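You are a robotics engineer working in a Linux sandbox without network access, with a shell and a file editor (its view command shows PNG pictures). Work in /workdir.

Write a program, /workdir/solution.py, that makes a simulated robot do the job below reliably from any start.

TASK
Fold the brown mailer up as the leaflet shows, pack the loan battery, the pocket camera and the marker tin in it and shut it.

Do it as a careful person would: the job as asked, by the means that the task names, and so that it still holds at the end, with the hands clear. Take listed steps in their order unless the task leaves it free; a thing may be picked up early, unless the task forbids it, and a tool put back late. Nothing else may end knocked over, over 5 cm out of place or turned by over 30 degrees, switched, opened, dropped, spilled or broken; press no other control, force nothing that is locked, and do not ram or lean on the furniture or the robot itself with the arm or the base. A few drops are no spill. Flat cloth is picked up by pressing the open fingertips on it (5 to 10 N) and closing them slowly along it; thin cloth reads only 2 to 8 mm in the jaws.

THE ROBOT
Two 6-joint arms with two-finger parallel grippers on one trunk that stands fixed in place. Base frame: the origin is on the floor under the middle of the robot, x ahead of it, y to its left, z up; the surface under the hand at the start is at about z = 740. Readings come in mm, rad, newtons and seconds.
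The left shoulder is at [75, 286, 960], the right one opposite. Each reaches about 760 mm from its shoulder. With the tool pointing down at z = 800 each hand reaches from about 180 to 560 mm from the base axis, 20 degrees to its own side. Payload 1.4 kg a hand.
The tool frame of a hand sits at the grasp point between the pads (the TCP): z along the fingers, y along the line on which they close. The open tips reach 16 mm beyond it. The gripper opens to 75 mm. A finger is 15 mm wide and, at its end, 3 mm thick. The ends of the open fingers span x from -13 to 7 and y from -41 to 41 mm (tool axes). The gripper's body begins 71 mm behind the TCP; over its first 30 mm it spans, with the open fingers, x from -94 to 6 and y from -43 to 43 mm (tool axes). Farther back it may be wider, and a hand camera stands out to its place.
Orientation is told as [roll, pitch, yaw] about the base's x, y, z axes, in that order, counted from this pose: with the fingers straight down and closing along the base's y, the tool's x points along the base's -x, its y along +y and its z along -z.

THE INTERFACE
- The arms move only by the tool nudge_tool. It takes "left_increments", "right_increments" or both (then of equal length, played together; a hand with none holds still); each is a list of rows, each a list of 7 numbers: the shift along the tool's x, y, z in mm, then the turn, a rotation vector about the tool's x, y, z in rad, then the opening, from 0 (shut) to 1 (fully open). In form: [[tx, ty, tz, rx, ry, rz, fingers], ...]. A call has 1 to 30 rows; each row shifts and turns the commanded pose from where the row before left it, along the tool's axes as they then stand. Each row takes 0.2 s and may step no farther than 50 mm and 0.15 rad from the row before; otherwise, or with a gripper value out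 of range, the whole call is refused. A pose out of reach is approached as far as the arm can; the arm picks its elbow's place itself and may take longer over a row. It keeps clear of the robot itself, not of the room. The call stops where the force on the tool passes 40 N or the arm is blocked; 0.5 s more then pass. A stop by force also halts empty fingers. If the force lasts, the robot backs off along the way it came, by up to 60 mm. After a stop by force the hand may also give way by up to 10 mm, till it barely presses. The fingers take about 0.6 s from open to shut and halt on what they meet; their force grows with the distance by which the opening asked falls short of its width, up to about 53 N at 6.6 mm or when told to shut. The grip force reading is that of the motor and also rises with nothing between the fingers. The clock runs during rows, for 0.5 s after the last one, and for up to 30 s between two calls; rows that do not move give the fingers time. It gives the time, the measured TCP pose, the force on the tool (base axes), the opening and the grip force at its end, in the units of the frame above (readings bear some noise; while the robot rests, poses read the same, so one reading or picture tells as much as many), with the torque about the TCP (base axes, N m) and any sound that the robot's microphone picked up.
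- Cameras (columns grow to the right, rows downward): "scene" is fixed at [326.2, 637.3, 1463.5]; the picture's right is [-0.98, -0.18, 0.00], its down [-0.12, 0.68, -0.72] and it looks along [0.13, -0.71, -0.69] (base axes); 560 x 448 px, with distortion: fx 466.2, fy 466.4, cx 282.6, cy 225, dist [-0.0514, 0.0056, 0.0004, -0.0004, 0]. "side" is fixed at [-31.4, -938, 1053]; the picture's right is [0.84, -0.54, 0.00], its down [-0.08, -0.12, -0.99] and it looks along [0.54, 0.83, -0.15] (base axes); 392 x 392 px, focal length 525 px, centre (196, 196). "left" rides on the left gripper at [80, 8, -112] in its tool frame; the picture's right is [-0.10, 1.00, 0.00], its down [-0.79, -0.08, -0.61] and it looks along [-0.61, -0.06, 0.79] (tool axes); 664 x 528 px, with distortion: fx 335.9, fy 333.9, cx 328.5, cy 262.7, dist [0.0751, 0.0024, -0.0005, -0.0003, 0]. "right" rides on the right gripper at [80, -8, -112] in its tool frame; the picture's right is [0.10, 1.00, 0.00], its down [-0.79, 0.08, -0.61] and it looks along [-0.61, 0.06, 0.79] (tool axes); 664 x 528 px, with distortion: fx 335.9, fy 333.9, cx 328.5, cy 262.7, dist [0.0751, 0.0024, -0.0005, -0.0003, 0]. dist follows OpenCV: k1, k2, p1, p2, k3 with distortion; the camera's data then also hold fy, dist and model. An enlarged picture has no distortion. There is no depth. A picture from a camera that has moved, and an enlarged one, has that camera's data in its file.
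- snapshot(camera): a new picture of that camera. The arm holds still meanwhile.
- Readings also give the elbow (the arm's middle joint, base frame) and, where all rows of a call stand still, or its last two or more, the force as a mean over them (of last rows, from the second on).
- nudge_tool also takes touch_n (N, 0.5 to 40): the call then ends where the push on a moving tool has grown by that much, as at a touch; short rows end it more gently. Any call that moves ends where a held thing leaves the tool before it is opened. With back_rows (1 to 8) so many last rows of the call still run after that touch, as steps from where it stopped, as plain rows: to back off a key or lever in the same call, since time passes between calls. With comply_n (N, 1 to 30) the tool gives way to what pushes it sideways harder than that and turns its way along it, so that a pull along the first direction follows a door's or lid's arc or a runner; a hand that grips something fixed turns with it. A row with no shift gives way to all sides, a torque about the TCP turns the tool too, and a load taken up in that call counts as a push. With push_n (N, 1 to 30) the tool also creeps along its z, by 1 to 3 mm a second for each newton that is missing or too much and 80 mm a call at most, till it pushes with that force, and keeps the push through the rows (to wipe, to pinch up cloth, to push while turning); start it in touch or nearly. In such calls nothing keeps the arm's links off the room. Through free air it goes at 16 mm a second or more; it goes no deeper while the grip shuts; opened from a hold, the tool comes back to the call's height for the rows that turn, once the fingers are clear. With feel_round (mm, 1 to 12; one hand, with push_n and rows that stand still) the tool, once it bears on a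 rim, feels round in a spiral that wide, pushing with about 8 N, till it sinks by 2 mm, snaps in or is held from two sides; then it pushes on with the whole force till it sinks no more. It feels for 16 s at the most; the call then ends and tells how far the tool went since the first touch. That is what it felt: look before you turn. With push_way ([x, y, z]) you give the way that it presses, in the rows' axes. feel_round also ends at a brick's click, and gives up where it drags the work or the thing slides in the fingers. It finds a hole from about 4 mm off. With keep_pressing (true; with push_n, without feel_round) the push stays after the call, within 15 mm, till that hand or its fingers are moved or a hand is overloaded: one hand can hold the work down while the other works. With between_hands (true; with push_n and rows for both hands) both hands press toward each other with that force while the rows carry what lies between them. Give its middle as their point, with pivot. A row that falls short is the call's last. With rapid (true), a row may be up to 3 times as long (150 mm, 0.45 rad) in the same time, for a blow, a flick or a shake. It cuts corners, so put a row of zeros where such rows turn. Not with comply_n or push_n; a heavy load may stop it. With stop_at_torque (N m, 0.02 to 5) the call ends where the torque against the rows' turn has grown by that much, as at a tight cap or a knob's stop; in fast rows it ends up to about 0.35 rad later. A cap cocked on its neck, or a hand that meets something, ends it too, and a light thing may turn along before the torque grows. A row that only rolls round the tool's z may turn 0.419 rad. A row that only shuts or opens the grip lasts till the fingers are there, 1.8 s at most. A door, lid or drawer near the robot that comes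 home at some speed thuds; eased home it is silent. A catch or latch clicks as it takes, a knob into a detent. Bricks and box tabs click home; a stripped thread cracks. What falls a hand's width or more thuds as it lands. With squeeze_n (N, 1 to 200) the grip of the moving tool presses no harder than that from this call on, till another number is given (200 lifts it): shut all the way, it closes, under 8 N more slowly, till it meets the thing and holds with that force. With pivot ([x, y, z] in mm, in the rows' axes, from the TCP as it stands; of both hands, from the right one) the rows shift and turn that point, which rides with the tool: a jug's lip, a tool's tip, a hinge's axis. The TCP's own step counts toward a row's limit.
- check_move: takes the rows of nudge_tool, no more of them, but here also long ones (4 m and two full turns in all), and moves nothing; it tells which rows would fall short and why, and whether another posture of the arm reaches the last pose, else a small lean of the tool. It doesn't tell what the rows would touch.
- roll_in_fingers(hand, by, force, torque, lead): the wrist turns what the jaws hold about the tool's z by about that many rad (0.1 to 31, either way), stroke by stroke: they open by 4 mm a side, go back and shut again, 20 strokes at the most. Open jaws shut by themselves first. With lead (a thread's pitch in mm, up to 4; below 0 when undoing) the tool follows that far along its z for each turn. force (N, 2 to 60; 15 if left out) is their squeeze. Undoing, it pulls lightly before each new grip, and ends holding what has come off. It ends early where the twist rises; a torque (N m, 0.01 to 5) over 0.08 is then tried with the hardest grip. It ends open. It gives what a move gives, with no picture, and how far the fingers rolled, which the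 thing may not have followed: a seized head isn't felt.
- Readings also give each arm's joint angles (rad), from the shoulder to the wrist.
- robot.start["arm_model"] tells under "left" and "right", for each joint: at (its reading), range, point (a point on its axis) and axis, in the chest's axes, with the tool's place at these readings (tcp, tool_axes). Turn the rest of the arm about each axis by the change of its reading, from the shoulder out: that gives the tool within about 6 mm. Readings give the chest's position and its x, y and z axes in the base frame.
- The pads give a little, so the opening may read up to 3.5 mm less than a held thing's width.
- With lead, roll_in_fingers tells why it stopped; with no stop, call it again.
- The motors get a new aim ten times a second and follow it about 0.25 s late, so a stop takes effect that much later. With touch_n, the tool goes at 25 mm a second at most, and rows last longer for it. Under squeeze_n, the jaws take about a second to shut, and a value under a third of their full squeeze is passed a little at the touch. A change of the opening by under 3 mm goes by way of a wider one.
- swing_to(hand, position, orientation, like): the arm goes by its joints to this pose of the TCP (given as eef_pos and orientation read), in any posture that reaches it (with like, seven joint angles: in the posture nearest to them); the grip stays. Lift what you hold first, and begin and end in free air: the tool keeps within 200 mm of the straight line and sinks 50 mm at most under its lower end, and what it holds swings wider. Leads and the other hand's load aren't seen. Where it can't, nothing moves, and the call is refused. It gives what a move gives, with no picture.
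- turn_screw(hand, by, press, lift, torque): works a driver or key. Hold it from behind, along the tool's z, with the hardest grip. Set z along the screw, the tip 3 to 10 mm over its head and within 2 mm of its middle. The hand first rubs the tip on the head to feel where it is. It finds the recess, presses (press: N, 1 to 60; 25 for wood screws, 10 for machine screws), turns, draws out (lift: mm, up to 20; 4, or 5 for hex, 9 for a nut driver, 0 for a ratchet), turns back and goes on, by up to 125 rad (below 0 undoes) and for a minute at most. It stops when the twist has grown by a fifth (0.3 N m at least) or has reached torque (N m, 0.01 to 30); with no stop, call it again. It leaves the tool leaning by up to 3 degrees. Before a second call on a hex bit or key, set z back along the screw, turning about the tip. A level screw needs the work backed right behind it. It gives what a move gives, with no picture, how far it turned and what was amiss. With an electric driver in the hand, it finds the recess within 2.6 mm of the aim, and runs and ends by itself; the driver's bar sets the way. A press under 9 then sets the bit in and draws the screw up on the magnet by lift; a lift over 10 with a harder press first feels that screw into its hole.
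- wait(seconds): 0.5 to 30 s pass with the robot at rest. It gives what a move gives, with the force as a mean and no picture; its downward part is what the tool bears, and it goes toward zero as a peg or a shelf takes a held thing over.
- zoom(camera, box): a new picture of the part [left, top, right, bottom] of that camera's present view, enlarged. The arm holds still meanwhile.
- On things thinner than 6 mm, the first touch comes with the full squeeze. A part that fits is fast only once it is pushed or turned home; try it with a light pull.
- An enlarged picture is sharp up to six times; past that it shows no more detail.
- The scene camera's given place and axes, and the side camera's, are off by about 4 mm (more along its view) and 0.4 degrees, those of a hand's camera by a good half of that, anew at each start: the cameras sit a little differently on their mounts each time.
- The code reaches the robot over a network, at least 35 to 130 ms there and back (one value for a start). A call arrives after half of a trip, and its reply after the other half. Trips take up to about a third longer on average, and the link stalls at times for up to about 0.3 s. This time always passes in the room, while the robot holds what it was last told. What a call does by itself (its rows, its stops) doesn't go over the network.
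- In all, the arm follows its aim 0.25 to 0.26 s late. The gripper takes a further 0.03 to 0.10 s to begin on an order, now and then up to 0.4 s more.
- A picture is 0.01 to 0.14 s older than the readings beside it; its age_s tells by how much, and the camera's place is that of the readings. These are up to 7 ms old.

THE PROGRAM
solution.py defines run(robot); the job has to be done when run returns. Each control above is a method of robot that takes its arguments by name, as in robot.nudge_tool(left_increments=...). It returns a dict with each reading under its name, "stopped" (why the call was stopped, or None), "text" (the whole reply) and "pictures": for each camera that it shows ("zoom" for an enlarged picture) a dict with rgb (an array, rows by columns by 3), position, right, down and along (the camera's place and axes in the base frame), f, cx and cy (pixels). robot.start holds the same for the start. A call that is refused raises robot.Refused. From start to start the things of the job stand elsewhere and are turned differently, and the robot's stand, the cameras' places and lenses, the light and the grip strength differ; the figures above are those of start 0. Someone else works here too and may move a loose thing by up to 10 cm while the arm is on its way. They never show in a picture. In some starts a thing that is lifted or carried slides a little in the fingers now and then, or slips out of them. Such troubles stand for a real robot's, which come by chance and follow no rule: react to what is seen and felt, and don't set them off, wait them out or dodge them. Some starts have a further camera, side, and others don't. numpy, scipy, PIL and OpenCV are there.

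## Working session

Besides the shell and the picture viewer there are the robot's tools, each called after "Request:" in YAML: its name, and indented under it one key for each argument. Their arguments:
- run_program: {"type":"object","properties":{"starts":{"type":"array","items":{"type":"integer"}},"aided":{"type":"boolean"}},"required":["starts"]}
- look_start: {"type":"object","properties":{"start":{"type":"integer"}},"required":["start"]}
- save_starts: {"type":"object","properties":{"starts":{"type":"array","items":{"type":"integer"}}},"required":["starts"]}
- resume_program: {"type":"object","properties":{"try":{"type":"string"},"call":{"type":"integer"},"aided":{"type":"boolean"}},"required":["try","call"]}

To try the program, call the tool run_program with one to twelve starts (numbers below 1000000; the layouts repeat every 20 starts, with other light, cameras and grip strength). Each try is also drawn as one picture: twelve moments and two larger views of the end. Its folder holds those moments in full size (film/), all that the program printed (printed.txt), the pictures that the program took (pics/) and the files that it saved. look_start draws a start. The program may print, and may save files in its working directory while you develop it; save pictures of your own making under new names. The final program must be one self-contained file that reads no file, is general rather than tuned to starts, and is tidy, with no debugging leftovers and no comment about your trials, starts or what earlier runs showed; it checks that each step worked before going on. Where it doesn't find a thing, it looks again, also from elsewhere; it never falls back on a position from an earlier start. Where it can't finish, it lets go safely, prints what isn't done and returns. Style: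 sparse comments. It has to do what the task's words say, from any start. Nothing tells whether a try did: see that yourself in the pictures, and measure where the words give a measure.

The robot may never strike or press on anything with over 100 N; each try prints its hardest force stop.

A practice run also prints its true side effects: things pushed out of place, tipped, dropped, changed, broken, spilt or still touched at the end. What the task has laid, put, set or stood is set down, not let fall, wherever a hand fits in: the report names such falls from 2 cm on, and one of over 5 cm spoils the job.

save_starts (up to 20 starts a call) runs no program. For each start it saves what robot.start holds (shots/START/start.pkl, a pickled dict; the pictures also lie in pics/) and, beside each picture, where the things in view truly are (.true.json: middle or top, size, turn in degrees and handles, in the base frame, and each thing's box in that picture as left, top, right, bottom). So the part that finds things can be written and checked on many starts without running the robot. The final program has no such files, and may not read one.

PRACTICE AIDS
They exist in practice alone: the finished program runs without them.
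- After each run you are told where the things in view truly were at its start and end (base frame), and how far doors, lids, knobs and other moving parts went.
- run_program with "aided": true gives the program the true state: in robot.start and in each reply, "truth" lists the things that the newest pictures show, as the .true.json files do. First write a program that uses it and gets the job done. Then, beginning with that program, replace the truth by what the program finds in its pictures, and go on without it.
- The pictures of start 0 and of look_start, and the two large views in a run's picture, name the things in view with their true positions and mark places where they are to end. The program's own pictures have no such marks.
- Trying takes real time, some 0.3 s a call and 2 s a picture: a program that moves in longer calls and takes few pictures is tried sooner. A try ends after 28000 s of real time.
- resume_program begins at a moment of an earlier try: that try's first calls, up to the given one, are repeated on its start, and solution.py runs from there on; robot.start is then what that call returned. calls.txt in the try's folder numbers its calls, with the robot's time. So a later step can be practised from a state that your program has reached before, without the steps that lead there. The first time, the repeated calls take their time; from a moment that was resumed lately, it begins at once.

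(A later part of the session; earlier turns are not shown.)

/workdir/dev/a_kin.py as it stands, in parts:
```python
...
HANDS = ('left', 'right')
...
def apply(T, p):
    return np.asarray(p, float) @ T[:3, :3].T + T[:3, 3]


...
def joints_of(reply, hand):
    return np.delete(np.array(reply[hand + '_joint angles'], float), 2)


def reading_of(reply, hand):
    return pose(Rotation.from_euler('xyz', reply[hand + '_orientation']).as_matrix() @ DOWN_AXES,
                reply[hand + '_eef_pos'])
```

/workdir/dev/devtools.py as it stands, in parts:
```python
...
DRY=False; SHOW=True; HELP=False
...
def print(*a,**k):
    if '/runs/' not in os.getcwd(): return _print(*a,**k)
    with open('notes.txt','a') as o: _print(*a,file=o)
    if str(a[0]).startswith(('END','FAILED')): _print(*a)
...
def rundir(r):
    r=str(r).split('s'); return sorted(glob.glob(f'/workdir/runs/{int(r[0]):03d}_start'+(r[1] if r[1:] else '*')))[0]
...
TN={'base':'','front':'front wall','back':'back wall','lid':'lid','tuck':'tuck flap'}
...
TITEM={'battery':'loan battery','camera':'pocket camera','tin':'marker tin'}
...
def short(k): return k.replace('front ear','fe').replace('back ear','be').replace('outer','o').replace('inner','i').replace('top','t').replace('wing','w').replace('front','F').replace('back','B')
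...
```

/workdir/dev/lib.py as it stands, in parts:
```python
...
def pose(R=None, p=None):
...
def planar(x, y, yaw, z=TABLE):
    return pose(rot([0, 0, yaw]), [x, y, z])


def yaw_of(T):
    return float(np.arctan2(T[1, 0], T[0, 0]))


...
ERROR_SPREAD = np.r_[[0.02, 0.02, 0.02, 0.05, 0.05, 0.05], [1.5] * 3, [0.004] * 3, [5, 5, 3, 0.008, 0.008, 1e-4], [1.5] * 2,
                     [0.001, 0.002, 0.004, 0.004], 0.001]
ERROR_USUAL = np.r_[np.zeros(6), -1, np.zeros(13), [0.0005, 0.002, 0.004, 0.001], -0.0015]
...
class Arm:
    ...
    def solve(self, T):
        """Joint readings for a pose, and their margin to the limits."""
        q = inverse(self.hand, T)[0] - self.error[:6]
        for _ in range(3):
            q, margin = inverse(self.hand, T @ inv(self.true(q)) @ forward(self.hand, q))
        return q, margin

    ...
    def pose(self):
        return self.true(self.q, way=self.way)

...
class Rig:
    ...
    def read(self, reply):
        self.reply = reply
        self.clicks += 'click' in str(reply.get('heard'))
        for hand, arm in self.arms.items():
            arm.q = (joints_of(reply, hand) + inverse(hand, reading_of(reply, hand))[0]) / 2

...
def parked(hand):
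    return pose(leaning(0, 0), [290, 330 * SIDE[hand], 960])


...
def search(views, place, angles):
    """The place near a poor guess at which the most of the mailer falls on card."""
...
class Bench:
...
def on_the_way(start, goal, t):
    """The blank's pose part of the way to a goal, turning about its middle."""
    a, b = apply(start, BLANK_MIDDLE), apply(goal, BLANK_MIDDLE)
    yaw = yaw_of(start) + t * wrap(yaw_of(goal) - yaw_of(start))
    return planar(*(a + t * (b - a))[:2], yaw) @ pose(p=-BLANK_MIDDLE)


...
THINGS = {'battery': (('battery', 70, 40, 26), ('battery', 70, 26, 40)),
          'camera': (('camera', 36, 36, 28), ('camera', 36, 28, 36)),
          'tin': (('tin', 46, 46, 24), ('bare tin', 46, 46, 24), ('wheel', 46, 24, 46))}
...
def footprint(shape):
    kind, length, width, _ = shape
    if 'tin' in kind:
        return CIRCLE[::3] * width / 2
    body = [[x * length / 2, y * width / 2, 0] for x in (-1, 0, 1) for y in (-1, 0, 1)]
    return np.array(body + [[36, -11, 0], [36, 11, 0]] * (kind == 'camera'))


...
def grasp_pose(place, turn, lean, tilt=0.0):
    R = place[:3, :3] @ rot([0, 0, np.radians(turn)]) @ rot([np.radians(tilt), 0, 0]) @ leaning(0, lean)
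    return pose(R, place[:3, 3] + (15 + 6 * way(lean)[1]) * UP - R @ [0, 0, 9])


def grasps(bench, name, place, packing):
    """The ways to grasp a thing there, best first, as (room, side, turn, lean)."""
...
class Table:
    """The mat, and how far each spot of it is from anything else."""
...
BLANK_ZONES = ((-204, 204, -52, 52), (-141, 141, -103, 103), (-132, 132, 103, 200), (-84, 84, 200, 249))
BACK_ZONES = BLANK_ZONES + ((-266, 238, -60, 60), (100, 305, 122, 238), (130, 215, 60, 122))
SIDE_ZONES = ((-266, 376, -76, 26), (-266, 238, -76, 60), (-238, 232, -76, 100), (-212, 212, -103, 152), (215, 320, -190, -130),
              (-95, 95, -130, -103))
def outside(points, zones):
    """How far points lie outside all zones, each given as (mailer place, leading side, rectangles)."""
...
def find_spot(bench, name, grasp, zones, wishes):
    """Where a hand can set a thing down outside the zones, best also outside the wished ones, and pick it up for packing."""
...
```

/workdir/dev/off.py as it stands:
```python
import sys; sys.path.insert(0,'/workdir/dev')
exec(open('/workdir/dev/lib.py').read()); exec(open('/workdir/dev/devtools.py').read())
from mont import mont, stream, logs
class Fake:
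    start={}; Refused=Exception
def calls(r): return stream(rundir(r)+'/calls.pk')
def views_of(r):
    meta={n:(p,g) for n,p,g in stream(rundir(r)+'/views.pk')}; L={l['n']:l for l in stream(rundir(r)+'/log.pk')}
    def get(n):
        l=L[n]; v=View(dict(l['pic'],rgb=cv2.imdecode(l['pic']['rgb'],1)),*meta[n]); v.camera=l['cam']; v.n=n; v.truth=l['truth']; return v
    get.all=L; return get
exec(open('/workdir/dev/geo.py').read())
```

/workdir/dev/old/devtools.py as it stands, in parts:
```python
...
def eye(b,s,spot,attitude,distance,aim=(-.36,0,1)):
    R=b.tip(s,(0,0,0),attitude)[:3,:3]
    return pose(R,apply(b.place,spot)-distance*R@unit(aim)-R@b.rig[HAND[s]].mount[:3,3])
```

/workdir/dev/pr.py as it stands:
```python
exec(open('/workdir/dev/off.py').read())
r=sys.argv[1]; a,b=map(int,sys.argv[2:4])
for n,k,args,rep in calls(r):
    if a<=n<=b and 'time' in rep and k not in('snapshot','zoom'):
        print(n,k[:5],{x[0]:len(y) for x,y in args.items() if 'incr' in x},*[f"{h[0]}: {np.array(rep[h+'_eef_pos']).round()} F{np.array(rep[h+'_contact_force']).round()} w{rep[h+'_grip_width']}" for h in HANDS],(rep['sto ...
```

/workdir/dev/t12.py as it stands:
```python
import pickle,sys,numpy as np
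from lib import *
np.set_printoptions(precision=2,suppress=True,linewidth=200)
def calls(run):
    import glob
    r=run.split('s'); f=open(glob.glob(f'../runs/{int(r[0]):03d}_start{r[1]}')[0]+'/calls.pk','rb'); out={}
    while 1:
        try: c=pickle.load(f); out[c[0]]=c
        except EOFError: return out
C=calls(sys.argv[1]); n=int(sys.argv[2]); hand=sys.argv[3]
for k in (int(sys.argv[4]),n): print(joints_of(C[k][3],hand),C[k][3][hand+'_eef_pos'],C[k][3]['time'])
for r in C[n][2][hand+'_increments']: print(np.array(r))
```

```bash
cd /workdir/dev; cat > ang.py <<'E'
"""python3 ang.py 61s23 call..: all true angles at a call"""
exec(open('/workdir/dev/off.py').read())
r=sys.argv[1]; tr={}; f=open(rundir(r)+'/log.pk','rb'); want=sorted(map(int,sys.argv[2:]))
while want:
    try: e=pickle.load(f)
    except EOFError: e=dict(n=10**6,truth=[])
    while want and e['n']>want[0]:
        print(want.pop(0),' '.join(f"{short(k)}={tr['brown mailer '+n]['now']:.0f}" for k,n in TN.items() if n and 'brown mailer '+n in tr and 'ear' not in k))
    for t in e['truth'] or []: tr[t['name']]=t
E
python3 ang.py 61s23 540 544 549 551 553 556 559 565; python3 ang.py 61s33 569 573 582; python3 ang.py 59s2 9999; for s in 20 21 24 25 27 29 34; do python3 ang.py 61s$s 9999; done
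```

```text
540 F=88 B=84 lid=-2 tuck=51 o+=89 t+=89 i+=90 w+=93 o-=89 t-=90 i-=89 w-=93
544 F=88 B=92 lid=4 tuck=131 o+=89 t+=89 i+=90 w+=93 o-=90 t-=90 i-=89 w-=93
549 F=88 B=92 lid=30 tuck=128 o+=89 t+=89 i+=90 w+=93 o-=90 t-=90 i-=89 w-=93
551 F=88 B=92 lid=54 tuck=119 o+=89 t+=89 i+=90 w+=93 o-=90 t-=90 i-=89 w-=93
553 F=88 B=92 lid=73 tuck=118 o+=89 t+=89 i+=90 w+=93 o-=90 t-=90 i-=89 w-=93
556 F=84 B=92 lid=91 tuck=88 o+=90 t+=89 i+=90 w+=93 o-=90 t-=90 i-=89 w-=93
559 F=84 B=92 lid=82 tuck=95 o+=90 t+=89 i+=90 w+=93 o-=90 t-=90 i-=89 w-=93
565 F=84 B=92 lid=82 tuck=95 o+=90 t+=89 i+=90 w+=93 o-=90 t-=90 i-=89 w-=93
569 F=87 B=84 lid=-1 tuck=49 o+=89 t+=91 i+=88 w+=31 o-=89 t-=91 i-=88 w-=92
573 F=87 B=91 lid=3 tuck=123 o+=89 t+=91 i+=88 w+=31 o-=90 t-=91 i-=89 w-=92
582 F=87 B=92 lid=30 tuck=119 o+=89 t+=91 i+=88 w+=30 o-=90 t-=91 i-=89 w-=92
9999 F=84 B=92 lid=91 tuck=88 o+=90 t+=87 i+=92 w+=93 o-=90 t-=88 i-=92 w-=92
9999 F=88 B=91 lid=55 tuck=34 o+=90 t+=91 i+=88 w+=93 o-=90 t-=91 i-=88 w-=93
9999 F=83 B=84 lid=44 tuck=73 o+=89 t+=87 i+=92 w+=93 o-=89 t-=87 i-=92 w-=93
9999 F=84 B=87 lid=62 tuck=-6 o+=90 t+=92 i+=87 w+=92 o-=89 t-=89 i-=90 w-=90
9999 F=84 B=92 lid=55 tuck=22 o+=90 t+=91 i+=88 w+=93 o-=90 t-=90 i-=89 w-=93
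9999 F=89 B=92 lid=54 tuck=41 o+=90 t+=93 i+=86 w+=92 o-=90 t-=91 i-=88 w-=93
9999 F=90 B=92 lid=54 tuck=40 o+=90 t+=91 i+=88 w+=94 o-=90 t-=92 i-=88 w-=93
9999 F=92 B=92 lid=54 tuck=53 o+=90 t+=90 i+=90 w+=94 o-=90 t-=92 i-=87 w-=93
```

```bash
cd /workdir/dev; python3 pr.py 61s33 464 476 | cut -c1-250; python3 t12.py 61s33 469 right 464 2>&1 | cut -c1-200 | head -40; grep -h SHORT ../runs/06*/notes.txt ../runs/059*/notes.txt | cut -c1-260 | head -20; grep -c SHORT ../runs/061*/notes.txt
```

```text
465 nudge {'l': 14} l: [378.  84. 813.] F[-1.  0.  1.] w26.6 r: [ 345. -128.  931.] F[0. 2. 0.] w74.9 
466 nudge {'l': 4} l: [380.  84. 775.] F[ 1. -1.  1.] w26.6 r: [ 345. -128.  931.] F[ 1.  1. -0.] w74.9 
467 nudge {'l': 6} l: [380.  85. 775.] F[ 0. -0.  2.] w6.0 r: [ 345. -128.  931.] F[ 1.  0. -1.] w74.9 
468 nudge {'l': 2} l: [380.  86. 773.] F[-4.  2. 11.] w6.0 r: [ 345. -128.  931.] F[1. 1. 0.] w74.9 
469 nudge {'r': 14} l: [380.  85. 773.] F[-1.  0.  9.] w6.0 r: [ 589. -170.  813.] F[-1. -0.  1.] w52.7 
470 wait {} l: [380.  85. 773.] F[-1.  1. 10.] w6.0 r: [ 586. -170.  800.] F[ 2.  0. -1.] w52.7 
471 wait {} l: [380.  85. 773.] F[-0.  1. 10.] w6.0 r: [ 585. -170.  798.] F[ 3. -0. -1.] w52.7 
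472 nudge {'r': 5} l: [380.  85. 773.] F[-0. -0.  9.] w6.0 r: [ 597. -167.  839.] F[-1. -1. -0.] w52.7 
473 wait {} l: [380.  85. 773.] F[-1.  0.  9.] w6.0 r: [ 597. -167.  839.] F[-1. -1.  0.] w52.7 
474 wait {} l: [380.  85. 773.] F[-1.  0. 10.] w6.0 r: [ 597. -167.  839.] F[-1. -0.  0.] w52.7 
475 wait {} l: [380.  85. 773.] F[-1.  1.  9.] w6.0 r: [ 597. -167.  839.] F[-0.  0.  0.] w52.7 
476 nudge {'r': 5} l: [380.  85. 773.] F[-1.  0. 10.] w6.0 r: [ 583. -169.  802.] F[ 2.  0. -1.] w52.7 
Traceback (most recent call last):
  File "/workdir/dev/t12.py", line 11, in <module>
    for k in (int(sys.argv[4]),n): print(joints_of(C[k][3],hand),C[k][3][hand+'_eef_pos'],C[k][3]['time'])
                                         ~~~~~~~~~^^^^^^^^^^^^^^
  File "/workdir/dev/lib.py", line 149, in joints_of
    return np.delete(np.array(reply[hand + '_joint angles'], float), 2)
                              ~~~~~^^^^^^^^^^^^^^^^^^^^^^^^
KeyError: 'right_joint angles'
   SHORT 181 right hand out of reach, approached as far as the arm can: row 4 (row 4: the arm would meet the robot's body; short by 8.0 mm and 0.035 rad)
   SHORT 204 right hand out of reach, approached as far as the arm can: row 3 (row 3: the arm would meet the robot's body; short by 8.0 mm and 0.035 rad)
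   SHORT 150 left hand out of reach, approached as far as the arm can: row 4 (row 4: the arm would meet the robot's body; short by 19.0 mm and 0.052 rad)
   SHORT 173 left hand out of reach, approached as far as the arm can: row 4 (row 4: the arm would meet the robot's body; short by 18.0 mm and 0.07 rad)
   SHORT 150 right hand out of reach, approached as far as the arm can: row 11 (row 11: the arm would meet the robot's body; short by 4.0 mm and 0.035 rad)
   SHORT 182 left hand out of reach, approached as far as the arm can: row 3 (row 3: the arm would meet the robot's body; short by 13.0 mm and 0.052 rad)
   SHORT 166 right hand out of reach, approached as far as the arm can: row 11 (row 11: the arm would meet the robot's body; short by 6.0 mm and 0.035 rad)
   SHORT 197 right hand out of reach, approached as far as the arm can: row 2 (row 2: the arm would meet the robot's body; short by 16.0 mm and 0.052 rad)
   SHORT 413 left hand out of reach, approached as far as the arm can: row 4 (row 4: the arm would meet the robot's body; short by 5.0 mm and 0.017 rad)
   SHORT 150 left hand out of reach, approached as far as the arm can: row 3 (row 3: the arm would meet the robot's body; short by 8.0 mm and 0.017 rad)
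   SHORT 489 right hand out of reach, approached as far as the arm can: row 9 (row 9: the arm would meet the robot's body; short by 10.0 mm and 0.035 rad)
   SHORT 507 right hand out of reach, approached as far as the arm can: row 9 (row 9: the arm would meet the robot's body; short by 10.0 mm and 0.035 rad)
../runs/061_start20/notes.txt:0
../runs/061_start21/notes.txt:0
../runs/061_start23/notes.txt:1
../runs/061_start24/notes.txt:0
../runs/061_start25/notes.txt:0
../runs/061_start27/notes.txt:0
../runs/061_start29/notes.txt:0
../runs/061_start31/notes.txt:0
../runs/061_start33/notes.txt:0
../runs/061_start34/notes.txt:0
../runs/061_start35/notes.txt:2
../runs/061_start39/notes.txt:0
```

```bash
cd /workdir/dev; cat a_kin.py | sed -n 60,160p; cat > t16.py <<'E'
"""commands that met the robot's body"""
exec(open('/workdir/dev/off.py').read())
import re
for d in sorted(glob.glob('/workdir/runs/0[56]*/calls.pk')):
    f=open(d,'rb')
    while True:
        try: n,k,a,r=pickle.load(f)
        except EOFError: break
        for h in HANDS:
            if h+' hand out of reach' in r.get('text','') and 'body' in r['text']:
                T=reading_of(r,h); print(d.split('/')[-2],n,h,T[:3,3],'z',np.round(T[:3,2],2).tolist(),'x',np.round(T[:3,0],2).tolist(),'q',np.round(joints_of(r,h),2).tolist(),'cam',apply(T,[80,0,-112]),'el',r[h+'_elbow'])
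E
python3 t16.py | cut -c1-260; python3 - <<'E'
import pickle
f=open('/workdir/runs/061_start33/calls.pk','rb')
while True:
    n,k,a,r=pickle.load(f)
    if n in(468,469,470,472,486,487): print(n,k,r['right_joint angles'],r['right_eef_pos'],r['right_orientation'],r['text'][:200].replace('\n','|'))
    if n>487: break
E
```

```text
def nudged(x):
    return pose(rot(x[3:6]), x[:3])


def difference(T):
    return np.r_[T[:3, 3], cv2.Rodrigues(T[:3, :3])[0].ravel()]


def shifted(T, d):
    return pose(T[:3, :3], T[:3, 3] + d)


def planar(x, y, yaw, z=TABLE):
    return pose(rot([0, 0, yaw]), [x, y, z])


def yaw_of(T):
    return float(np.arctan2(T[1, 0], T[0, 0]))


def wrap(a):
    return (a + np.pi) % (2 * np.pi) - np.pi


def blend(A, B, t):
    return pose(A[:3, :3] @ rot(t * rotvec(A[:3, :3].T @ B[:3, :3])), A[:3, 3] + t * (B[:3, 3] - A[:3, 3]))


def gap(A, B):
    return np.linalg.norm(A[:3, 3] - B[:3, 3]), np.linalg.norm(rotvec(A[:3, :3].T @ B[:3, :3]))


# ---------------------------------------------------------------- arm kinematics

def joint_axes(hand):
    s = SIDE[hand]
    return np.array([[0, 0, -s], [0, 1, 0], [0, 1, 0], [0, 1, 0], [s, 0, 0], [0, 0, s]], float)


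def chain(hand, q, base=np.zeros(6), longer=(0, 0)):
    """Frames of the six joints and of the tool."""
    offsets = ([0, 0, 0], [20, 0, 0], [0, 0, 264 + longer[0]], [245 + longer[1], 0, 60], [0, 0, -74], [0, 0, 0])
    T, frames = shifted(nudged(base), [60, 300 * SIDE[hand], 960]), []
    for offset, turn in zip(offsets, joint_axes(hand) * (q - JOINT_ZERO)[:, None]):
        T = T @ pose(rot(turn), offset)
        frames.append(T)
    return frames + [T @ pose(DOWN_AXES, [-44, 0, -166.3])]


def forward(hand, q):
    return chain(hand, q)[-1]


def jacobian(hand, q, point):
    """How a point of the tool moves with each joint, in mm a radian."""
    frames = chain(hand, q)
    at = apply(frames[-1], point)
    return np.column_stack([np.cross(F[:3, :3] @ axis, at - F[:3, 3]) for F, axis in zip(frames, joint_axes(hand))])


def weight_torques(q):
    """Rough torques of the arm's own weight, in N m."""
    forearm, wrist = q[1] + q[2] - np.pi / 2, q[1] + q[2] + q[3] - np.pi
    hand = -1.3 * np.sin(wrist) + 0.1 * np.cos(wrist)
    elbow = hand + 4.7 * np.cos(forearm) + 1.3 * np.sin(forearm)
    return vec(0, elbow + 7.8 * np.sin(q[1]), elbow, hand, -0.55 * np.cos(wrist) * (q[4] - np.pi / 2), 0)


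def inverse(hand, T):
    """Joint angles for a tool pose, and their least distance from a limit (below 0: out of reach)."""
    s = SIDE[hand]
    w = apply(T, [-44, 0, -166.3]) - [60, 300 * s, 960]
    heading = np.arctan2(w[1], w[0])
    R = rot([0, 0, -heading]) @ T[:3, :3] @ DOWN_AXES
    side = -np.arcsin(np.clip(R[1, 2], -1, 1))
    pitch = np.arctan2(R[0, 2], R[2, 2])
    roll = np.arctan2(R[1, 0], R[1, 1])
    r, h = np.hypot(w[0], w[1]) - 20 + 74 * np.sin(pitch), w[2] + 74 * np.cos(pitch)
    a, b, d = 264.0, np.hypot(245, 60), np.hypot(r, h)
    bend = np.arccos(np.clip((d * d - a * a - b * b) / (2 * a * b), -1, 1))
    q1 = np.arctan2(r, h) - np.arctan2(b * np.sin(bend), a + b * np.cos(bend))
    q2 = bend + np.arctan2(60, 245)
    q = vec(-s * heading, q1, q2, wrap(pitch - q1 - q2 + np.pi), np.pi / 2 + s * side, s * roll)
    return q, min((q - JOINT_LOW).min(), (JOINT_HIGH - q).min(), (a + b - 4 - d) / 100)


def joints_of(reply, hand):
    return np.delete(np.array(reply[hand + '_joint angles'], float), 2)


def reading_of(reply, hand):
    return pose(Rotation.from_euler('xyz', reply[hand + '_orientation']).as_matrix() @ DOWN_AXES,
                reply[hand + '_eef_pos'])
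054_start15 52 right [265.2 -31.8 762.4] z [0.17, 0.34, -0.93] x [-0.58, -0.72, -0.37] q [0.88, 0.44, 2.27, 0.05, 1.49, -0.01] cam [ 199.  -127.2  836.3] el [144.4, -198.5, 1200.0]
058_start0 181 right [163.4   4.1 883.3] z [0.2, -0.24, -0.95] x [0.93, -0.25, 0.26] q [1.49, 0.47, 1.72, 1.18, 1.79, -1.34] cam [ 215.5   11.4 1010.5] el [72.5, -161.5, 1195.5]
058_start0 182 right [163.5   4.4 883.6] z [0.21, -0.24, -0.95] x [0.93, -0.24, 0.27] q [1.49, 0.47, 1.72, 1.18, 1.8, -1.34] cam [ 214.9   12.3 1011. ] el [71.0, -160.4, 1196.1]
058_start0 183 right [163.5   4.4 883.6] z [0.21, -0.24, -0.95] x [0.93, -0.24, 0.27] q [1.49, 0.47, 1.72, 1.18, 1.8, -1.34] cam [ 214.9   12.3 1011. ] el [71.0, -160.4, 1196.1]
058_start0 184 right [163.4   4.4 883.6] z [0.21, -0.24, -0.95] x [0.93, -0.24, 0.27] q [1.49, 0.47, 1.72, 1.18, 1.8, -1.34] cam [ 214.8   12.3 1011. ] el [71.0, -160.4, 1196.1]
058_start0 185 right [163.4   4.4 883.6] z [0.21, -0.24, -0.95] x [0.93, -0.24, 0.27] q [1.49, 0.47, 1.72, 1.18, 1.8, -1.34] cam [ 214.8   12.3 1011. ] el [71.0, -160.4, 1196.1]
058_start0 186 right [163.4   4.4 883.6] z [0.21, -0.24, -0.95] x [0.93, -0.24, 0.27] q [1.49, 0.47, 1.72, 1.18, 1.8, -1.34] cam [ 214.8   12.3 1011. ] el [71.0, -160.4, 1196.1]
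058_start0 191 right [111.8  42.3 932.8] z [0.38, -0.21, -0.9] x [0.92, 0.09, 0.37] q [1.71, 0.52, 1.49, 1.41, 1.93, -1.43] cam [ 143.    73.9 1063.1] el [40.3, -149.2, 1190.6]
058_start0 192 right [111.   42.8 932.7] z [0.38, -0.21, -0.9] x [0.92, 0.1, 0.37] q [1.71, 0.52, 1.5, 1.41, 1.93, -1.44] cam [ 142.1   75.  1062.8] el [40.3, -149.2, 1190.6]
058_start0 193 right [111.   42.7 932.7] z [0.38, -0.21, -0.9] x [0.92, 0.1, 0.37] q [1.71, 0.52, 1.5, 1.41, 1.93, -1.44] cam [ 142.1   74.9 1062.8] el [40.3, -149.2, 1190.6]
058_start0 194 right [111.   42.8 932.7] z [0.38, -0.21, -0.9] x [0.92, 0.1, 0.37] q [1.71, 0.52, 1.5, 1.41, 1.93, -1.44] cam [ 142.1   75.  1062.8] el [40.3, -149.2, 1190.6]
058_start0 195 right [111.2  43.6 932.4] z [0.39, -0.21, -0.9] x [0.92, 0.11, 0.37] q [1.71, 0.53, 1.49, 1.41, 1.93, -1.44] cam [ 141.6   76.1 1062.7] el [37.6, -148.3, 1188.7]
058_start3 141 left [326.5 -46.3 841.9] z [0.59, -0.54, -0.61] x [-0.1, 0.69, -0.71] q [1.03, 0.35, 2.31, -0.41, 1.8, -0.28] cam [252.7  69.4 852.7] el [116.3, 207.8, 1208.3]
058_start3 142 left [326.5 -46.2 841.7] z [0.59, -0.54, -0.6] x [-0.1, 0.69, -0.71] q [1.03, 0.35, 2.31, -0.42, 1.8, -0.29] cam [252.8  69.6 852.4] el [116.3, 207.8, 1208.3]
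058_start3 143 left [326.5 -46.4 841.7] z [0.59, -0.54, -0.6] x [-0.1, 0.7, -0.71] q [1.03, 0.35, 2.31, -0.42, 1.8, -0.29] cam [252.9  69.4 852.5] el [116.3, 207.8, 1208.3]
058_start3 144 left [326.9 -46.9 841.4] z [0.59, -0.54, -0.6] x [-0.09, 0.69, -0.71] q [1.03, 0.35, 2.31, -0.42, 1.8, -0.29] cam [253.5  69.  851.8] el [117.6, 206.8, 1208.8]
058_start7 182 right [ 160.1 -277.   935.7] z [-0.12, -0.02, -0.99] x [-0.47, -0.88, 0.07] q [0.43, -0.42, 2.35, 1.33, 1.54, -0.65] cam [ 135.3 -345.3 1052.6] el [-22.1, -333.4, 1199.3]
058_start7 183 right [ 160.2 -276.9  935.6] z [-0.12, -0.02, -0.99] x [-0.47, -0.88, 0.07] q [0.43, -0.42, 2.35, 1.32, 1.54, -0.65] cam [ 135.4 -345.3 1052.4] el [-22.1, -333.4, 1199.3]
058_start7 207 right [ 162.6 -278.8  928.1] z [-0.1, 0.0, -1.0] x [-0.5, -0.86, 0.05] q [0.39, -0.43, 2.38, 1.28, 1.53, -0.65] cam [ 133.4 -348.3 1043.2] el [-22.3, -334.9, 1198.5]
058_start7 208 right [ 162.1 -282.   927.1] z [-0.1, 0.01, -0.99] x [-0.54, -0.84, 0.04] q [0.35, -0.44, 2.39, 1.28, 1.52, -0.64] cam [ 129.9 -350.5 1042. ] el [-24.3, -329.6, 1196.7]
058_start8 149 right [145.5   3.8 888.3] z [0.19, -0.28, -0.94] x [0.98, 0.08, 0.17] q [1.54, 0.44, 1.74, 1.24, 1.77, -1.63] cam [ 202.9   41.  1007.8] el [64.4, -168.2, 1198.4]
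058_start8 150 right [134.2  20.9 887.5] z [0.24, -0.3, -0.92] x [0.96, 0.2, 0.18] q [1.59, 0.51, 1.66, 1.29, 1.8, -1.69] cam [ 184.6   70.6 1005.6] el [56.4, -152.5, 1193.5]
058_start8 151 right [134.4  21.  887.6] z [0.24, -0.3, -0.92] x [0.96, 0.2, 0.18] q [1.59, 0.5, 1.66, 1.29, 1.8, -1.69] cam [ 184.8   70.7 1005.7] el [56.4, -152.5, 1193.5]
058_start8 152 right [134.4  21.1 887.6] z [0.24, -0.3, -0.92] x [0.96, 0.2, 0.18] q [1.59, 0.51, 1.66, 1.29, 1.8, -1.69] cam [ 184.8   70.8 1005.7] el [56.4, -152.5, 1193.5]
058_start8 153 right [134.4  21.1 887.6] z [0.24, -0.3, -0.92] x [0.96, 0.2, 0.18] q [1.59, 0.51, 1.66, 1.29, 1.8, -1.69] cam [ 184.7   70.7 1005.7] el [56.4, -152.5, 1193.5]
058_start8 154 right [134.4  21.1 887.7] z [0.24, -0.3, -0.92] x [0.96, 0.2, 0.18] q [1.59, 0.51, 1.66, 1.29, 1.8, -1.69] cam [ 184.7   70.7 1005.8] el [56.4, -152.5, 1193.5]
058_start8 159 right [ 99.3  40.4 937.8] z [0.31, -0.29, -0.9] x [0.91, 0.37, 0.19] q [1.71, 0.53, 1.44, 1.53, 1.84, -1.73] cam [ 136.7  103.1 1054.5] el [38.1, -147.7, 1186.1]
058_start8 160 right [ 99.2  40.4 937.8] z [0.31, -0.29, -0.9] x [0.91, 0.37, 0.19] q [1.71, 0.53, 1.44, 1.53, 1.84, -1.73] cam [ 136.8  102.9 1054.5] el [39.0, -150.2, 1186.7]
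058_start8 161 right [ 99.2  40.4 937.8] z [0.31, -0.29, -0.9] x [0.91, 0.37, 0.19] q [1.71, 0.53, 1.44, 1.53, 1.84, -1.73] cam [ 136.6  103.  1054.5] el [39.0, -150.2, 1186.7]
058_start8 162 right [ 99.2  40.3 937.8] z [0.31, -0.29, -0.9] x [0.91, 0.37, 0.19] q [1.71, 0.53, 1.44, 1.53, 1.84, -1.73] cam [ 136.6  102.9 1054.5] el [39.0, -150.2, 1186.7]
058_start8 163 right [ 98.4  48.9 942.7] z [0.32, -0.26, -0.91] x [0.91, 0.37, 0.21] q [1.71, 0.53, 1.41, 1.52, 1.85, -1.72] cam [ 135.2  107.7 1061.6] el [40.2, -150.0, 1185.6]
058_start8 188 right [ 152.6 -263.5  964.1] z [-0.03, -0.09, -1.0] x [-0.43, -0.9, 0.09] q [0.66, -0.47, 2.26, 1.42, 1.62, -0.45] cam [ 120.6 -325.2 1082.9] el [-18.2, -363.4, 1197.2]
059_start13 413 left [335.6 141.3 752.1] z [0.35, -0.55, -0.76] x [-0.92, -0.04, -0.4] q [0.25, 0.47, 2.56, -0.45, 1.11, 0.3] cam [222.7 199.6 805.1] el [193.2, 267.6, 1195.1]
059_start3 150 left [251.4 -41.5 770. ] z [0.3, -0.53, -0.8] x [0.09, 0.85, -0.53] q [1.13, 0.47, 2.33, -0.31, 1.62, -0.46] cam [225.4  85.2 817.1] el [118.7, 173.7, 1192.2]
059_start8 489 right [353.  -61.5 769.3] z [0.56, -0.06, -0.82] x [-0.8, 0.2, -0.56] q [0.8, 0.49, 2.19, 0.06, 2.03, 0.92] cam [225.8 -38.5 816.7] el [160.5, -197.7, 1193.8]
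059_start8 507 right [351.5 -60.5 771.8] z [0.56, -0.07, -0.83] x [-0.8, 0.21, -0.56] q [0.8, 0.49, 2.17, 0.1, 2.04, 0.95] cam [225.  -35.2 819.9] el [159.8, -197.1, 1194.7]
060_start15 181 right [249.9  46.2 760.9] z [0.26, 0.52, -0.81] x [0.03, -0.85, -0.53] q [1.11, 0.51, 2.29, -0.28, 1.57, -0.41] cam [223.2 -79.7 809.6] el [124.9, -167.4, 1191.2]
060_start15 204 right [ 329.1 -108.6  763. ] z [0.38, 0.6, -0.7] x [-0.87, -0.02, -0.49] q [0.36, 0.45, 2.61, -0.6, 1.12, 0.32] cam [ 216.9 -177.9  802.4] el [185.0, -254.4, 1199.3]
060_start3 150 left [253.9 -40.9 769. ] z [0.3, -0.52, -0.8] x [0.09, 0.85, -0.52] q [1.12, 0.47, 2.33, -0.3, 1.61, -0.47] cam [228.2  85.7 816.6] el [124.8, 174.1, 1196.2]
060_start3 173 left [333.1 120.8 763.4] z [0.4, -0.59, -0.7] x [-0.84, 0.07, -0.54] q [0.33, 0.43, 2.62, -0.59, 1.13, 0.23] cam [221.1 192.4 799.3] el [180.8, 258.4, 1201.1]
060_start9 150 right [ 295.7 -178.1  826.2] z [0.35, 0.69, -0.63] x [-0.88, 0.02, -0.47] q [0.03, 0.06, 2.71, -0.16, 0.82, 0.06] cam [ 186.1 -254.2  859.8] el [97.6, -300.3, 1222.6]
061_start23 182 left [330.7 127.4 764.3] z [0.42, -0.56, -0.71] x [-0.85, 0.03, -0.53] q [0.33, 0.41, 2.66, -0.61, 1.16, 0.26] cam [215.6 193.3 801. ] el [178.6, 261.0, 1202.9]
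061_start35 166 right [ 291.9 -148.   837.5] z [0.33, 0.74, -0.59] x [-0.88, 0.03, -0.47] q [0.13, 0.04, 2.74, -0.27, 0.81, 0.2] cam [ 183.8 -228.5  865.5] el [91.9, -298.2, 1224.8]
061_start35 197 right [ 319.2 -105.6  764.7] z [0.41, 0.58, -0.7] x [-0.87, 0.03, -0.49] q [0.4, 0.42, 2.67, -0.66, 1.18, 0.4] cam [ 203.4 -168.6  804.1] el [178.4, -251.9, 1201.2]
468 nudge_tool [0.424, -0.047, 0.0, 2.124, 0.574, 1.185, -0.585] [344.6, -127.6, 930.6] [0.021, -0.612, 1.099] time: 885.1|left_eef_pos: [380.0, 86.3, 773.1]|left_orientation: [-0.04, -0.75, 0.07]|left_contact_force: [-3.7, 1.7, 11.0]|left_moment: [0.03, -0.27, -0.02]|left_grip_width: 6.0|left_finger_force: 24
469 nudge_tool [0.016, 1.431, 0.0, 0.337, 1.489, 0.545, -2.046] [588.9, -169.5, 813.0] [-0.508, -0.941, 2.26] time: 888.5|left_eef_pos: [379.6, 85.4, 773.0]|left_orientation: [-0.039, -0.75, 0.066]|left_contact_force: [-0.8, 0.3, 9.3]|left_moment: [0.05, -0.04, 0.06]|left_grip_width: 6.0|left_finger_force: 24
470 wait [0.016, 1.457, 0.0, 0.337, 1.484, 0.545, -2.047] [586.2, -170.1, 799.7] [-0.48, -0.953, 2.236] time: 889.8|left_eef_pos: [379.6, 85.4, 773.0]|left_orientation: [-0.039, -0.75, 0.066]|left_contact_force: [-1.4, 1.2, 10.3]|left_mean force: [-0.81, 0.84, 9.75]|left_moment: [0.02, -0.04, 0.01]|left
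472 nudge_tool [0.021, 1.395, 0.0, 0.309, 1.497, 0.546, -2.054] [596.9, -167.3, 838.6] [-0.585, -0.899, 2.33] time: 892.8|left_eef_pos: [379.7, 85.3, 773.0]|left_orientation: [-0.037, -0.75, 0.066]|left_contact_force: [-0.2, -0.3, 9.3]|left_moment: [0.04, -0.01, 0.01]|left_grip_width: 6.0|left_finger_force: 2
486 nudge_tool [-0.014, 0.913, 0.0, 1.332, 1.201, 0.417, -1.888] [478.9, -170.2, 840.1] [0.028, -1.174, 1.658] time: 915.6|left_eef_pos: [340.4, 105.2, 934.2]|left_orientation: [-0.093, -0.606, -0.997]|left_contact_force: [-0.7, 0.3, 0.1]|left_moment: [0.01, -0.04, 0.05]|left_grip_width: 75.0|left_finger_force
487 nudge_tool [0.089, 0.838, 0.0, 1.457, 0.922, 0.403, -1.639] [475.1, -126.8, 839.6] [0.037, -1.169, 1.653] time: 916.9|left_eef_pos: [340.4, 105.2, 934.3]|left_orientation: [-0.093, -0.606, -0.997]|left_contact_force: [0.9, 0.0, -0.7]|left_moment: [-0.02, 0.01, 0.02]|left_grip_width: 75.0|left_finger_force
```

```bash
cd /workdir/dev; cat t14.py; sed -n 1,200p geo.py | grep -n "def \|shelf"; sed -n '/table/,$p' ../runs/061_start31/notes.txt | head -24; python3 pr.py 61s31 51 58 | cut -c1-160; python3 mont.py 61s31:49,51,62 3 1500
```

```text
exec(open('/workdir/dev/off.py').read())
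def worst_of(spot,att,grip,others,lifts,states):
    worst=(99,'')
    for s,xc in ((1,390),(-1,425)):
      b=Bench(None,planar(xc,10,-np.pi/2)); m=MARK[s]
      H=b.tip(s,(*spot,CARD+1),att,PAD)
      for ang in states(m):
        for z in lifts:
          for k,v in clear({HAND[s]:(shifted(H,z*UP),grip)},b.place,ang,None,25).items():
            if k[2:] not in('outer'+m,'table','base'): worst=min(worst,(v[0]+z/15,k+' '+v[1]+str(z)))
      for f in others:
        c=clear({HAND[s]:(H,grip),HAND[-s]:f(b,-s)},None,{},None,25)
        if 'arms' in c: worst=min(worst,(c['arms'][0]-5,'arms '+c['arms'][1]))
    return round(worst[0]),worst[1]
st=lambda m:[{'front':92,'back':91,'lid':8,'top'+m:28},{'front':90,'back':91,'lid':8,'top'+m:28,'front ear'+m:88,'back ear'+m:88}]
for spot in ((100,5),(100,0),(100,-4)):
    print([(spot,l,worst_of(spot,(0,l,0),.92,[],(0,75),st)) for l in (33,37,41)])
oth=[lambda b,s,k=k,sp=sp:(lambda r:(r[0],r[1]))(rolling(b,s,*k,sp)) for k,sp in(((90,60,10),None),((90,62,10),20),((90,120,11),3.5))]
st=lambda m:[{'front':90,'back':91,'lid':8,'front ear+':88,'back ear+':88,'front ear-':88,'back ear-':88}]
res=[(worst_of(spot,att,0,oth,(0,90),st),spot,att) for spot in ((42,-3),(42,-10),(34,-8)) for att in ((60,35,5),(52,35,5),(45,35,0),(52,35,-15),(45,35,15),(52,40,5),(45,40,5))]
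print(res[0]); print(sorted(res)[::-1][:6])
2:def _hull(P,step):
9:def _box(x,y,z): return [(a,b,c) for a in x for b in y for c in z]
10:def _cyl(a,b,r):
19:def bodies(hand,T,grip):
26:def cloud(hand,T,grip):
29:def panel_dist(P,outline):
33:def clear(hands,B=None,ang={},edge=None,lim=12):
39:        nu=k!='upper'; d=np.linalg.norm(np.maximum(np.abs(P[nu]-[0,0,830])-[165,430,30],0),axis=1); out[h[0]+':shelf']=(d.min(),k[nu][d.argmin()])
51:def ctext(c): return ' '.join(f'{n}={d:.0f}({k})' for n,(d,k) in c.items())
52:def draw(hands,B=None,ang={},eye=(-1,.6,.9),at=None,size=420,span=520,label=''):
54:    def add(P,col):
74:def sheet(ims,cols,path='/workdir/pics/m.png'):
   48 table 298.0 -400.0 222.5 1 [405. -15.]
   51 FOUND battery left [-0.4  1.5] 0 0.95  
   51 draw nearer battery -1 [-0.9  0.3 -0. ]
   57 FOUND battery left [-0.6  0.5] 0 0.96  
   59 FOUND battery left [ 0.3 -0.1] 0 0.99  
   62 FOUND battery left [0.1 0.4] 0 0.93  
   62 draw nearer battery -1 [-0.9  0.3 -0. ]
   68 FOUND battery left [-0.7  0.2] 0 0.94  
   70 FOUND battery left [0.8 0.1] 0 0.99  
   73 FOUND battery left [-0.1  0.5] 0 0.96  
   73 draw nearer battery -1 [-0.9  0.3 -0. ]
   79 FOUND battery left [-0.1  0.9] 0 0.95  
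   81 FOUND battery left [-0.4  1.6] 0 0.91  
   84 FOUND battery left [0.1 2.3] 0 0.89  
   84 draw nearer battery -1 [-0.9  0.3 -0. ]
   90 FOUND battery left [-0.1  0.5] 0 0.95  
   92 FOUND battery left [1.3 2. ] 0 0.94  
FAILED could not make room for folding clear_zones<slide_to<prepare<job<guarded
END t 155.3 calls 93 cpu 9
52 nudge {'l': 9} l: [552. 142. 788.] F[ 0. -1.  1.] w0.0 r: [ 282. -324.  959.] F[ 0. -1. -0.] w75.0 
53 nudge {'l': 4} l: [551. 139. 768.] F[ 1. -1.  3.] w0.0 r: [ 282. -324.  959.] F[ 0. -0. -0.] w75.0 
54 nudge {'l': 12} l: [456. 172. 744.] F[ 1. -0.  1.] w0.0 r: [ 282. -324.  959.] F[1. 1. 0.] w75.0 
55 nudge {'l': 5} l: [486. 164. 817.] F[-2.  0. -1.] w0.0 r: [ 282. -324.  959.] F[1. 0. 0.] w75.0 
56 nudge {'l': 13} l: [477. 155. 840.] F[ 1. -0.  0.] w74.3 r: [ 282. -324.  959.] F[ 0. -0. -0.] w75.0 
58 nudge {'l': 7} l: [513. 144. 826.] F[ 2. -1.  1.] w74.3 r: [ 282. -324.  959.] F[-1. -1.  0.] w75.0 
2
```

View /workdir/pics/m.png

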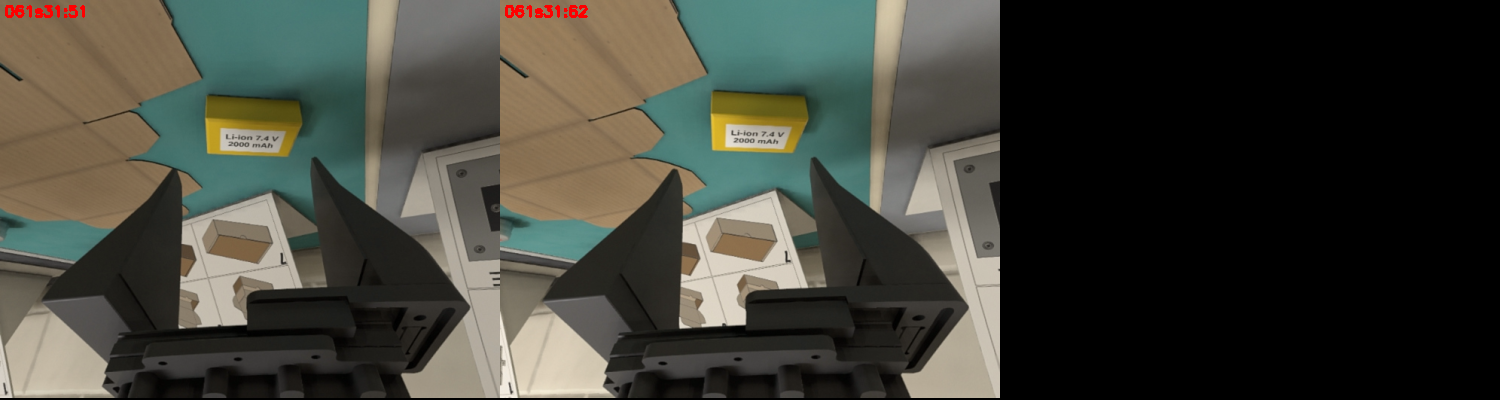

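```bash
cd /workdir/dev; cat off.py | head -40; cat > t17.py <<'E'
"""planning state after set_up, from a run's pictures"""
exec(open('/workdir/dev/off.py').read()); DRY=True
import re
def state(r):
    g=views_of(r); txt=open(rundir(r)+'/notes.txt').read(); n=int(re.search(r'(\d+) table',txt).group(1))
    st=pickle.load(open('/workdir/shots/7/start.pkl','rb')); Fake.start=st; rig=Rig(Fake()); tr={}
    for h in HANDS: rig[h].aim=rig[h].q=rig[h].solve(parked(h))[0]
    views=[]
    for k in range(n-14,n+1):
        try: v=g(k)
        except Exception: continue
        views.append(v); tr.update({t['name']:t for t in v.truth})
    P=lambda k:planar(*tr[k]['centre'][:2],np.radians(tr[k]['yaw']))
    b=Bench(rig,P('brown mailer')); b.table=Table(views[-5:],b.place)
    for k in TITEM: b.things[k]=P(TITEM[k])@(planar(0,0,-np.pi/2,0)@pose(p=[-9,0,0]) if k=='camera' else np.eye(4)); b.shapes[k]=THINGS[k][0]
    return b
if __name__=='__main__':
    b=state(sys.argv[1]); name=sys.argv[2]; t=b.table; print(t.edge,t.right,t.left)
    first=planar(405,np.clip(t.middle/4,-15,25),-np.pi/2)
    swept=[(on_the_way(b.place,first,x),1,BLANK_ZONES) for x in np.linspace(0,1,13)]
    for gr in grasps(b,name,b.things[name],False): 
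        p=find_spot(b,name,gr[1:],swept,[(first,1,BACK_ZONES),(first,1,SIDE_ZONES)]); print(gr,None if p is None else (p[:2,3],np.degrees(yaw_of(p))))
    print(outside(apply(b.things[name],footprint(b.shapes[name])),swept).min())
E
python3 t17.py 61s31 battery
```

```text
import sys; sys.path.insert(0,'/workdir/dev')
exec(open('/workdir/dev/lib.py').read()); exec(open('/workdir/dev/devtools.py').read())
from mont import mont, stream, logs
class Fake:
    start={}; Refused=Exception
def calls(r): return stream(rundir(r)+'/calls.pk')
def views_of(r):
    meta={n:(p,g) for n,p,g in stream(rundir(r)+'/views.pk')}; L={l['n']:l for l in stream(rundir(r)+'/log.pk')}
    def get(n):
        l=L[n]; v=View(dict(l['pic'],rgb=cv2.imdecode(l['pic']['rgb'],1)),*meta[n]); v.camera=l['cam']; v.n=n; v.truth=l['truth']; return v
    get.all=L; return get
exec(open('/workdir/dev/geo.py').read())
298.0 -400.0 222.5
(np.float64(0.48965306289726224), -1, 0, 33) (array([620., 150.]), np.float64(-14.995079129175986))
(np.float64(0.532435918696829), -1, 0, 41) (array([620., 150.]), np.float64(-14.995079129175986))
(np.float64(0.5115522441615932), -1, 0, 49) (array([620., 150.]), np.float64(-14.995079129175986))
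(np.float64(0.3068671369084238), -1, 0, 20) (array([610., 220.]), np.float64(-8.275892827075202))
(np.float64(0.17781601425626642), -1, 180, 6) (array([540., 220.]), np.float64(170.5376777919744))
-19.307882154805597
```

```bash
cd /workdir/runs; grep -A4 "draw nearer" 05[4-9]*/notes.txt 060*/notes.txt | cut -c1-140 | head -40; cd ../dev; python3 pr.py 60s17 60 75 | cut -c1-170; cat e_setup.py | sed -n 1,90p
```

```text
60 nudge {'l': 11, 'r': 11} l: [294. 329. 960.] F[-2. -1. -0.] w75.1 r: [ 297. -331.  960.] F[-1.  0. -1.] w75.1 
61 nudge {'l': 8, 'r': 8} l: [438. 165. 830.] F[-2.  1.  1.] w0.0 r: [ 404. -177.  827.] F[-0. -1.  1.] w0.0 
62 nudge {'l': 8, 'r': 8} l: [437. 165. 758.] F[ 1. -0.  6.] w0.0 r: [ 404. -178.  756.] F[ 1. -0.  5.] w0.0 
63 nudge {'l': 3, 'r': 3} l: [399. 165. 758.] F[ 2. -0.  2.] w0.0 r: [ 427. -182.  757.] F[-2. -0.  3.] w0.0 
64 nudge {'l': 5, 'r': 5} l: [398. 167. 827.] F[ 2. -1. -0.] w0.0 r: [ 426. -182.  827.] F[ 2. -0. -0.] w0.0 
65 nudge {'l': 7, 'r': 7} l: [292. 331. 961.] F[1. 0. 0.] w0.0 r: [ 296. -331.  962.] F[1. 0. 0.] w0.0 
66 nudge {'r': 13} l: [291. 331. 961.] F[1. 0. 1.] w0.0 r: [ 347. -117.  947.] F[1. 0. 1.] w74.9 
67 nudge {'l': 13} l: [343. 101. 943.] F[ 1. -1.  1.] w74.4 r: [ 346. -117.  947.] F[ 0. -0.  0.] w74.9 
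71 nudge {'l': 11, 'r': 11} l: [292. 330. 961.] F[-1.  0. -0.] w74.4 r: [ 296. -330.  961.] F[-2. -0. -1.] w74.9 
72 nudge {'r': 12} l: [293. 330. 961.] F[-0.  0.  1.] w74.4 r: [ 558. -231.  831.] F[-3. -2.  0.] w74.9 
74 nudge {'r': 5} l: [293. 330. 961.] F[-0.  0.  0.] w74.4 r: [ 590. -232.  816.] F[-0. -1.  0.] w70.0 


# ---------------------------------------------------------------- finding the blank

BLANK_MIDDLE = vec(0, 50, 0)


def viewpoint(rig, hand, spot, distance, lean, twist):
    """A pose from which the hand camera has a spot in the free part of its picture."""
    shoulder = vec(60, 300 * SIDE[hand], 0)
    heading = np.degrees(np.arctan2(*(spot - shoulder)[1::-1]))
    for more in range(0, 45, 5):
        R = leaning(heading, lean + more, twist)
        T = pose(R, spot - distance * R @ unit([-0.36, 0, 1]) - R @ rig[hand].mount[:3, 3])
        if rig[hand].solve(T)[1] > 0.12 and T[2, 3] > TABLE + 65 and apply(T, rig[hand].mount[:3, 3])[0] > 205:
            return T
    return None


def take_views(rig, hand, spot, stances):
    """Looks at a spot from each (distance, lean, twist) in reach; returns (joint angles, play, view) of each."""
    arm, views = rig[hand], []
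    for stance in stances:
        T = viewpoint(rig, hand, spot, *stance)
        if T is not None:
            rig.play({hand: rig.sweep(hand, T, 1.0) + [(T, 1.0, FREE)]})
            rig.settle(hand)
            views.append((arm.q, arm.way, rig.look(hand)))
    rig.play({hand: rig.sweep(hand, parked(hand))})
    return views


def add_sightings(rig, hand, views, blank):
    for q, play, view in views:
        view.place = rig[hand].true(q) @ rig[hand].mount
        seen = fit_blank(view, blank)
        if seen is not None:
            rig.sightings.append((hand, q, play, len(rig.places), *seen))


def align_scene(rig, blank):
    view = rig.look('scene', apply(blank, BLANK_MIDDLE), 260)
    seen = fit_blank(view, blank, 25)
    if seen is not None:
        shown = view.place @ seen[0]
        turn = about(apply(shown, BLANK_MIDDLE), wrap(yaw_of(blank) - yaw_of(shown)) * UP)
        rig.scene_error = shifted(turn, apply(blank, BLANK_MIDDLE) - apply(shown, BLANK_MIDDLE)) @ rig.scene_error
        note('scene', difference(inv(blank) @ rig.scene_error @ view.given @ seen[0]) * [1, 1, 1, 57, 57, 57])


def survey(rig):
    """Finds the blank, and calibrates both arms and their cameras on it."""
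    rig.play({hand: rig.sweep(hand, parked(hand), 1.0) for hand in HANDS})
    pictures = [rig.look('scene')]
    for hand in HANDS:
        pictures += [view for *_, view in take_views(rig, hand, vec(460, 170 * SIDE[hand], TABLE), ((400, 0, 0),))]
    blank, share = find_blank(pictures)
    if share < 0.5:
        raise Unfinished('the mailer was not found')
    for hand in HANDS:
        views = take_views(rig, hand, apply(blank, [0, 25, 0]),
                           ((300, 0, 0), (260, 10, 70), (260, 30, 20), (240, 25, -60), (250, 5, -85), (230, 10, 0)))
        mount = fit_mount([view for *_, view in views], rig[hand].mount)
        if mount is None:
            raise Unfinished('the fingers do not show in the hand camera')
        rig[hand].mount = mount
        add_sightings(rig, hand, views, blank)
    blank = rig.calibrate(blank)
    align_scene(rig, blank)
    return blank


def resurvey(rig, blank):
    """Calibrates further on the blank where it is going to be folded."""
    for hand in HANDS:
        add_sightings(rig, hand, take_views(rig, hand, apply(blank, [-30 * SIDE[hand], 20, 0]),
                                            ((330, 36, 0), (240, 35, -70), (230, 20, 50))), blank)
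    blank = rig.calibrate(blank)
    align_scene(rig, blank)
    return blank
```

```bash
cd /workdir/dev; sed -n 1,25p a_kin.py; cat > t18.py <<'E'
exec(open('/workdir/dev/t17.py').read().split("if __name__")[0])
b=state('61s31'); name='battery'; t=b.table; first=planar(405,-15,-np.pi/2); rng=np.random.default_rng(0)
swept=[(on_the_way(b.place,first,x),1,BLANK_ZONES) for x in np.linspace(0,1,13)]
T=grasp_pose(b.things[name],0,33); print(b.rig['left'].solve(T))
for k in range(8):
    b.rig['left'].error=ERROR_USUAL+rng.normal(size=len(ERROR_SPREAD))*ERROR_SPREAD
    G=grasps(b,name,b.things[name],False); print([(round(float(g[0]),2),*g[1:],find_spot(b,name,g[1:],swept,[(first,1,BACK_ZONES),(first,1,SIDE_ZONES)]) is not None) for g in G[:5]])
E
python3 t18.py
```

```text
import itertools
import re

import numpy as np
import cv2
from scipy.optimize import least_squares
from scipy.spatial.distance import cdist
from scipy.spatial.transform import Rotation

HANDS = ('left', 'right')
SIDE = {'left': 1, 'right': -1}
TABLE = 740.0
UP = np.array([0.0, 0.0, 1.0])
DOWN_AXES = np.diag([-1.0, 1.0, -1.0])
JOINT_ZERO = np.array([0, 0, 1, 1, 1, 0]) * np.pi / 2
STIFFNESS = np.array([80.0, 80, 80, 10, 10, 10])
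JOINT_LOW = np.array([-2.583, -1.535, 0.035, -1.535, 0.035, -2.059])
JOINT_HIGH = np.array([3.019, 2.059, 3.054, 1.535, 3.106, 2.059])


# ---------------------------------------------------------------- geometry

def vec(*a):
    return np.array(a, float)

(array([0.4, 1.2, 0.9, 1. , 2.1, 1.5]), np.float64(0.23516910982518652))
[(0.19, -1, 0, 33, True), (0.25, -1, 0, 41, True), (0.26, -1, 0, 49, True)]
[(0.51, -1, 0, 33, True), (0.55, -1, 0, 41, True), (0.51, -1, 0, 49, True), (0.34, -1, 0, 20, True), (0.21, -1, 180, 6, True)]
[(0.7, -1, 0, 33, True), (0.75, -1, 0, 41, True), (0.72, -1, 0, 49, True), (0.52, -1, 0, 20, True), (0.45, -1, 180, 6, True)]
[(0.77, -1, 0, 33, True), (0.81, -1, 0, 41, True), (0.79, -1, 0, 49, True), (0.59, -1, 0, 20, True), (0.33, -1, 180, 6, True)]
[(0.55, -1, 0, 33, True), (0.59, -1, 0, 41, True), (0.57, -1, 0, 49, True), (0.37, -1, 0, 20, True), (0.33, -1, 180, 6, True)]
[(0.88, -1, 0, 33, True), (0.93, -1, 0, 41, True), (0.93, -1, 0, 49, True), (0.66, -1, 0, 20, True), (0.53, -1, 180, 6, True)]
[(0.73, -1, 0, 33, True), (0.78, -1, 0, 41, True), (0.76, -1, 0, 49, True), (0.53, -1, 0, 20, True), (0.23, -1, 180, 6, True)]
[(0.58, -1, 0, 33, True), (0.61, -1, 0, 41, True), (0.57, -1, 0, 49, True), (0.42, -1, 0, 20, True), (0.32, -1, 180, 6, True)]
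```

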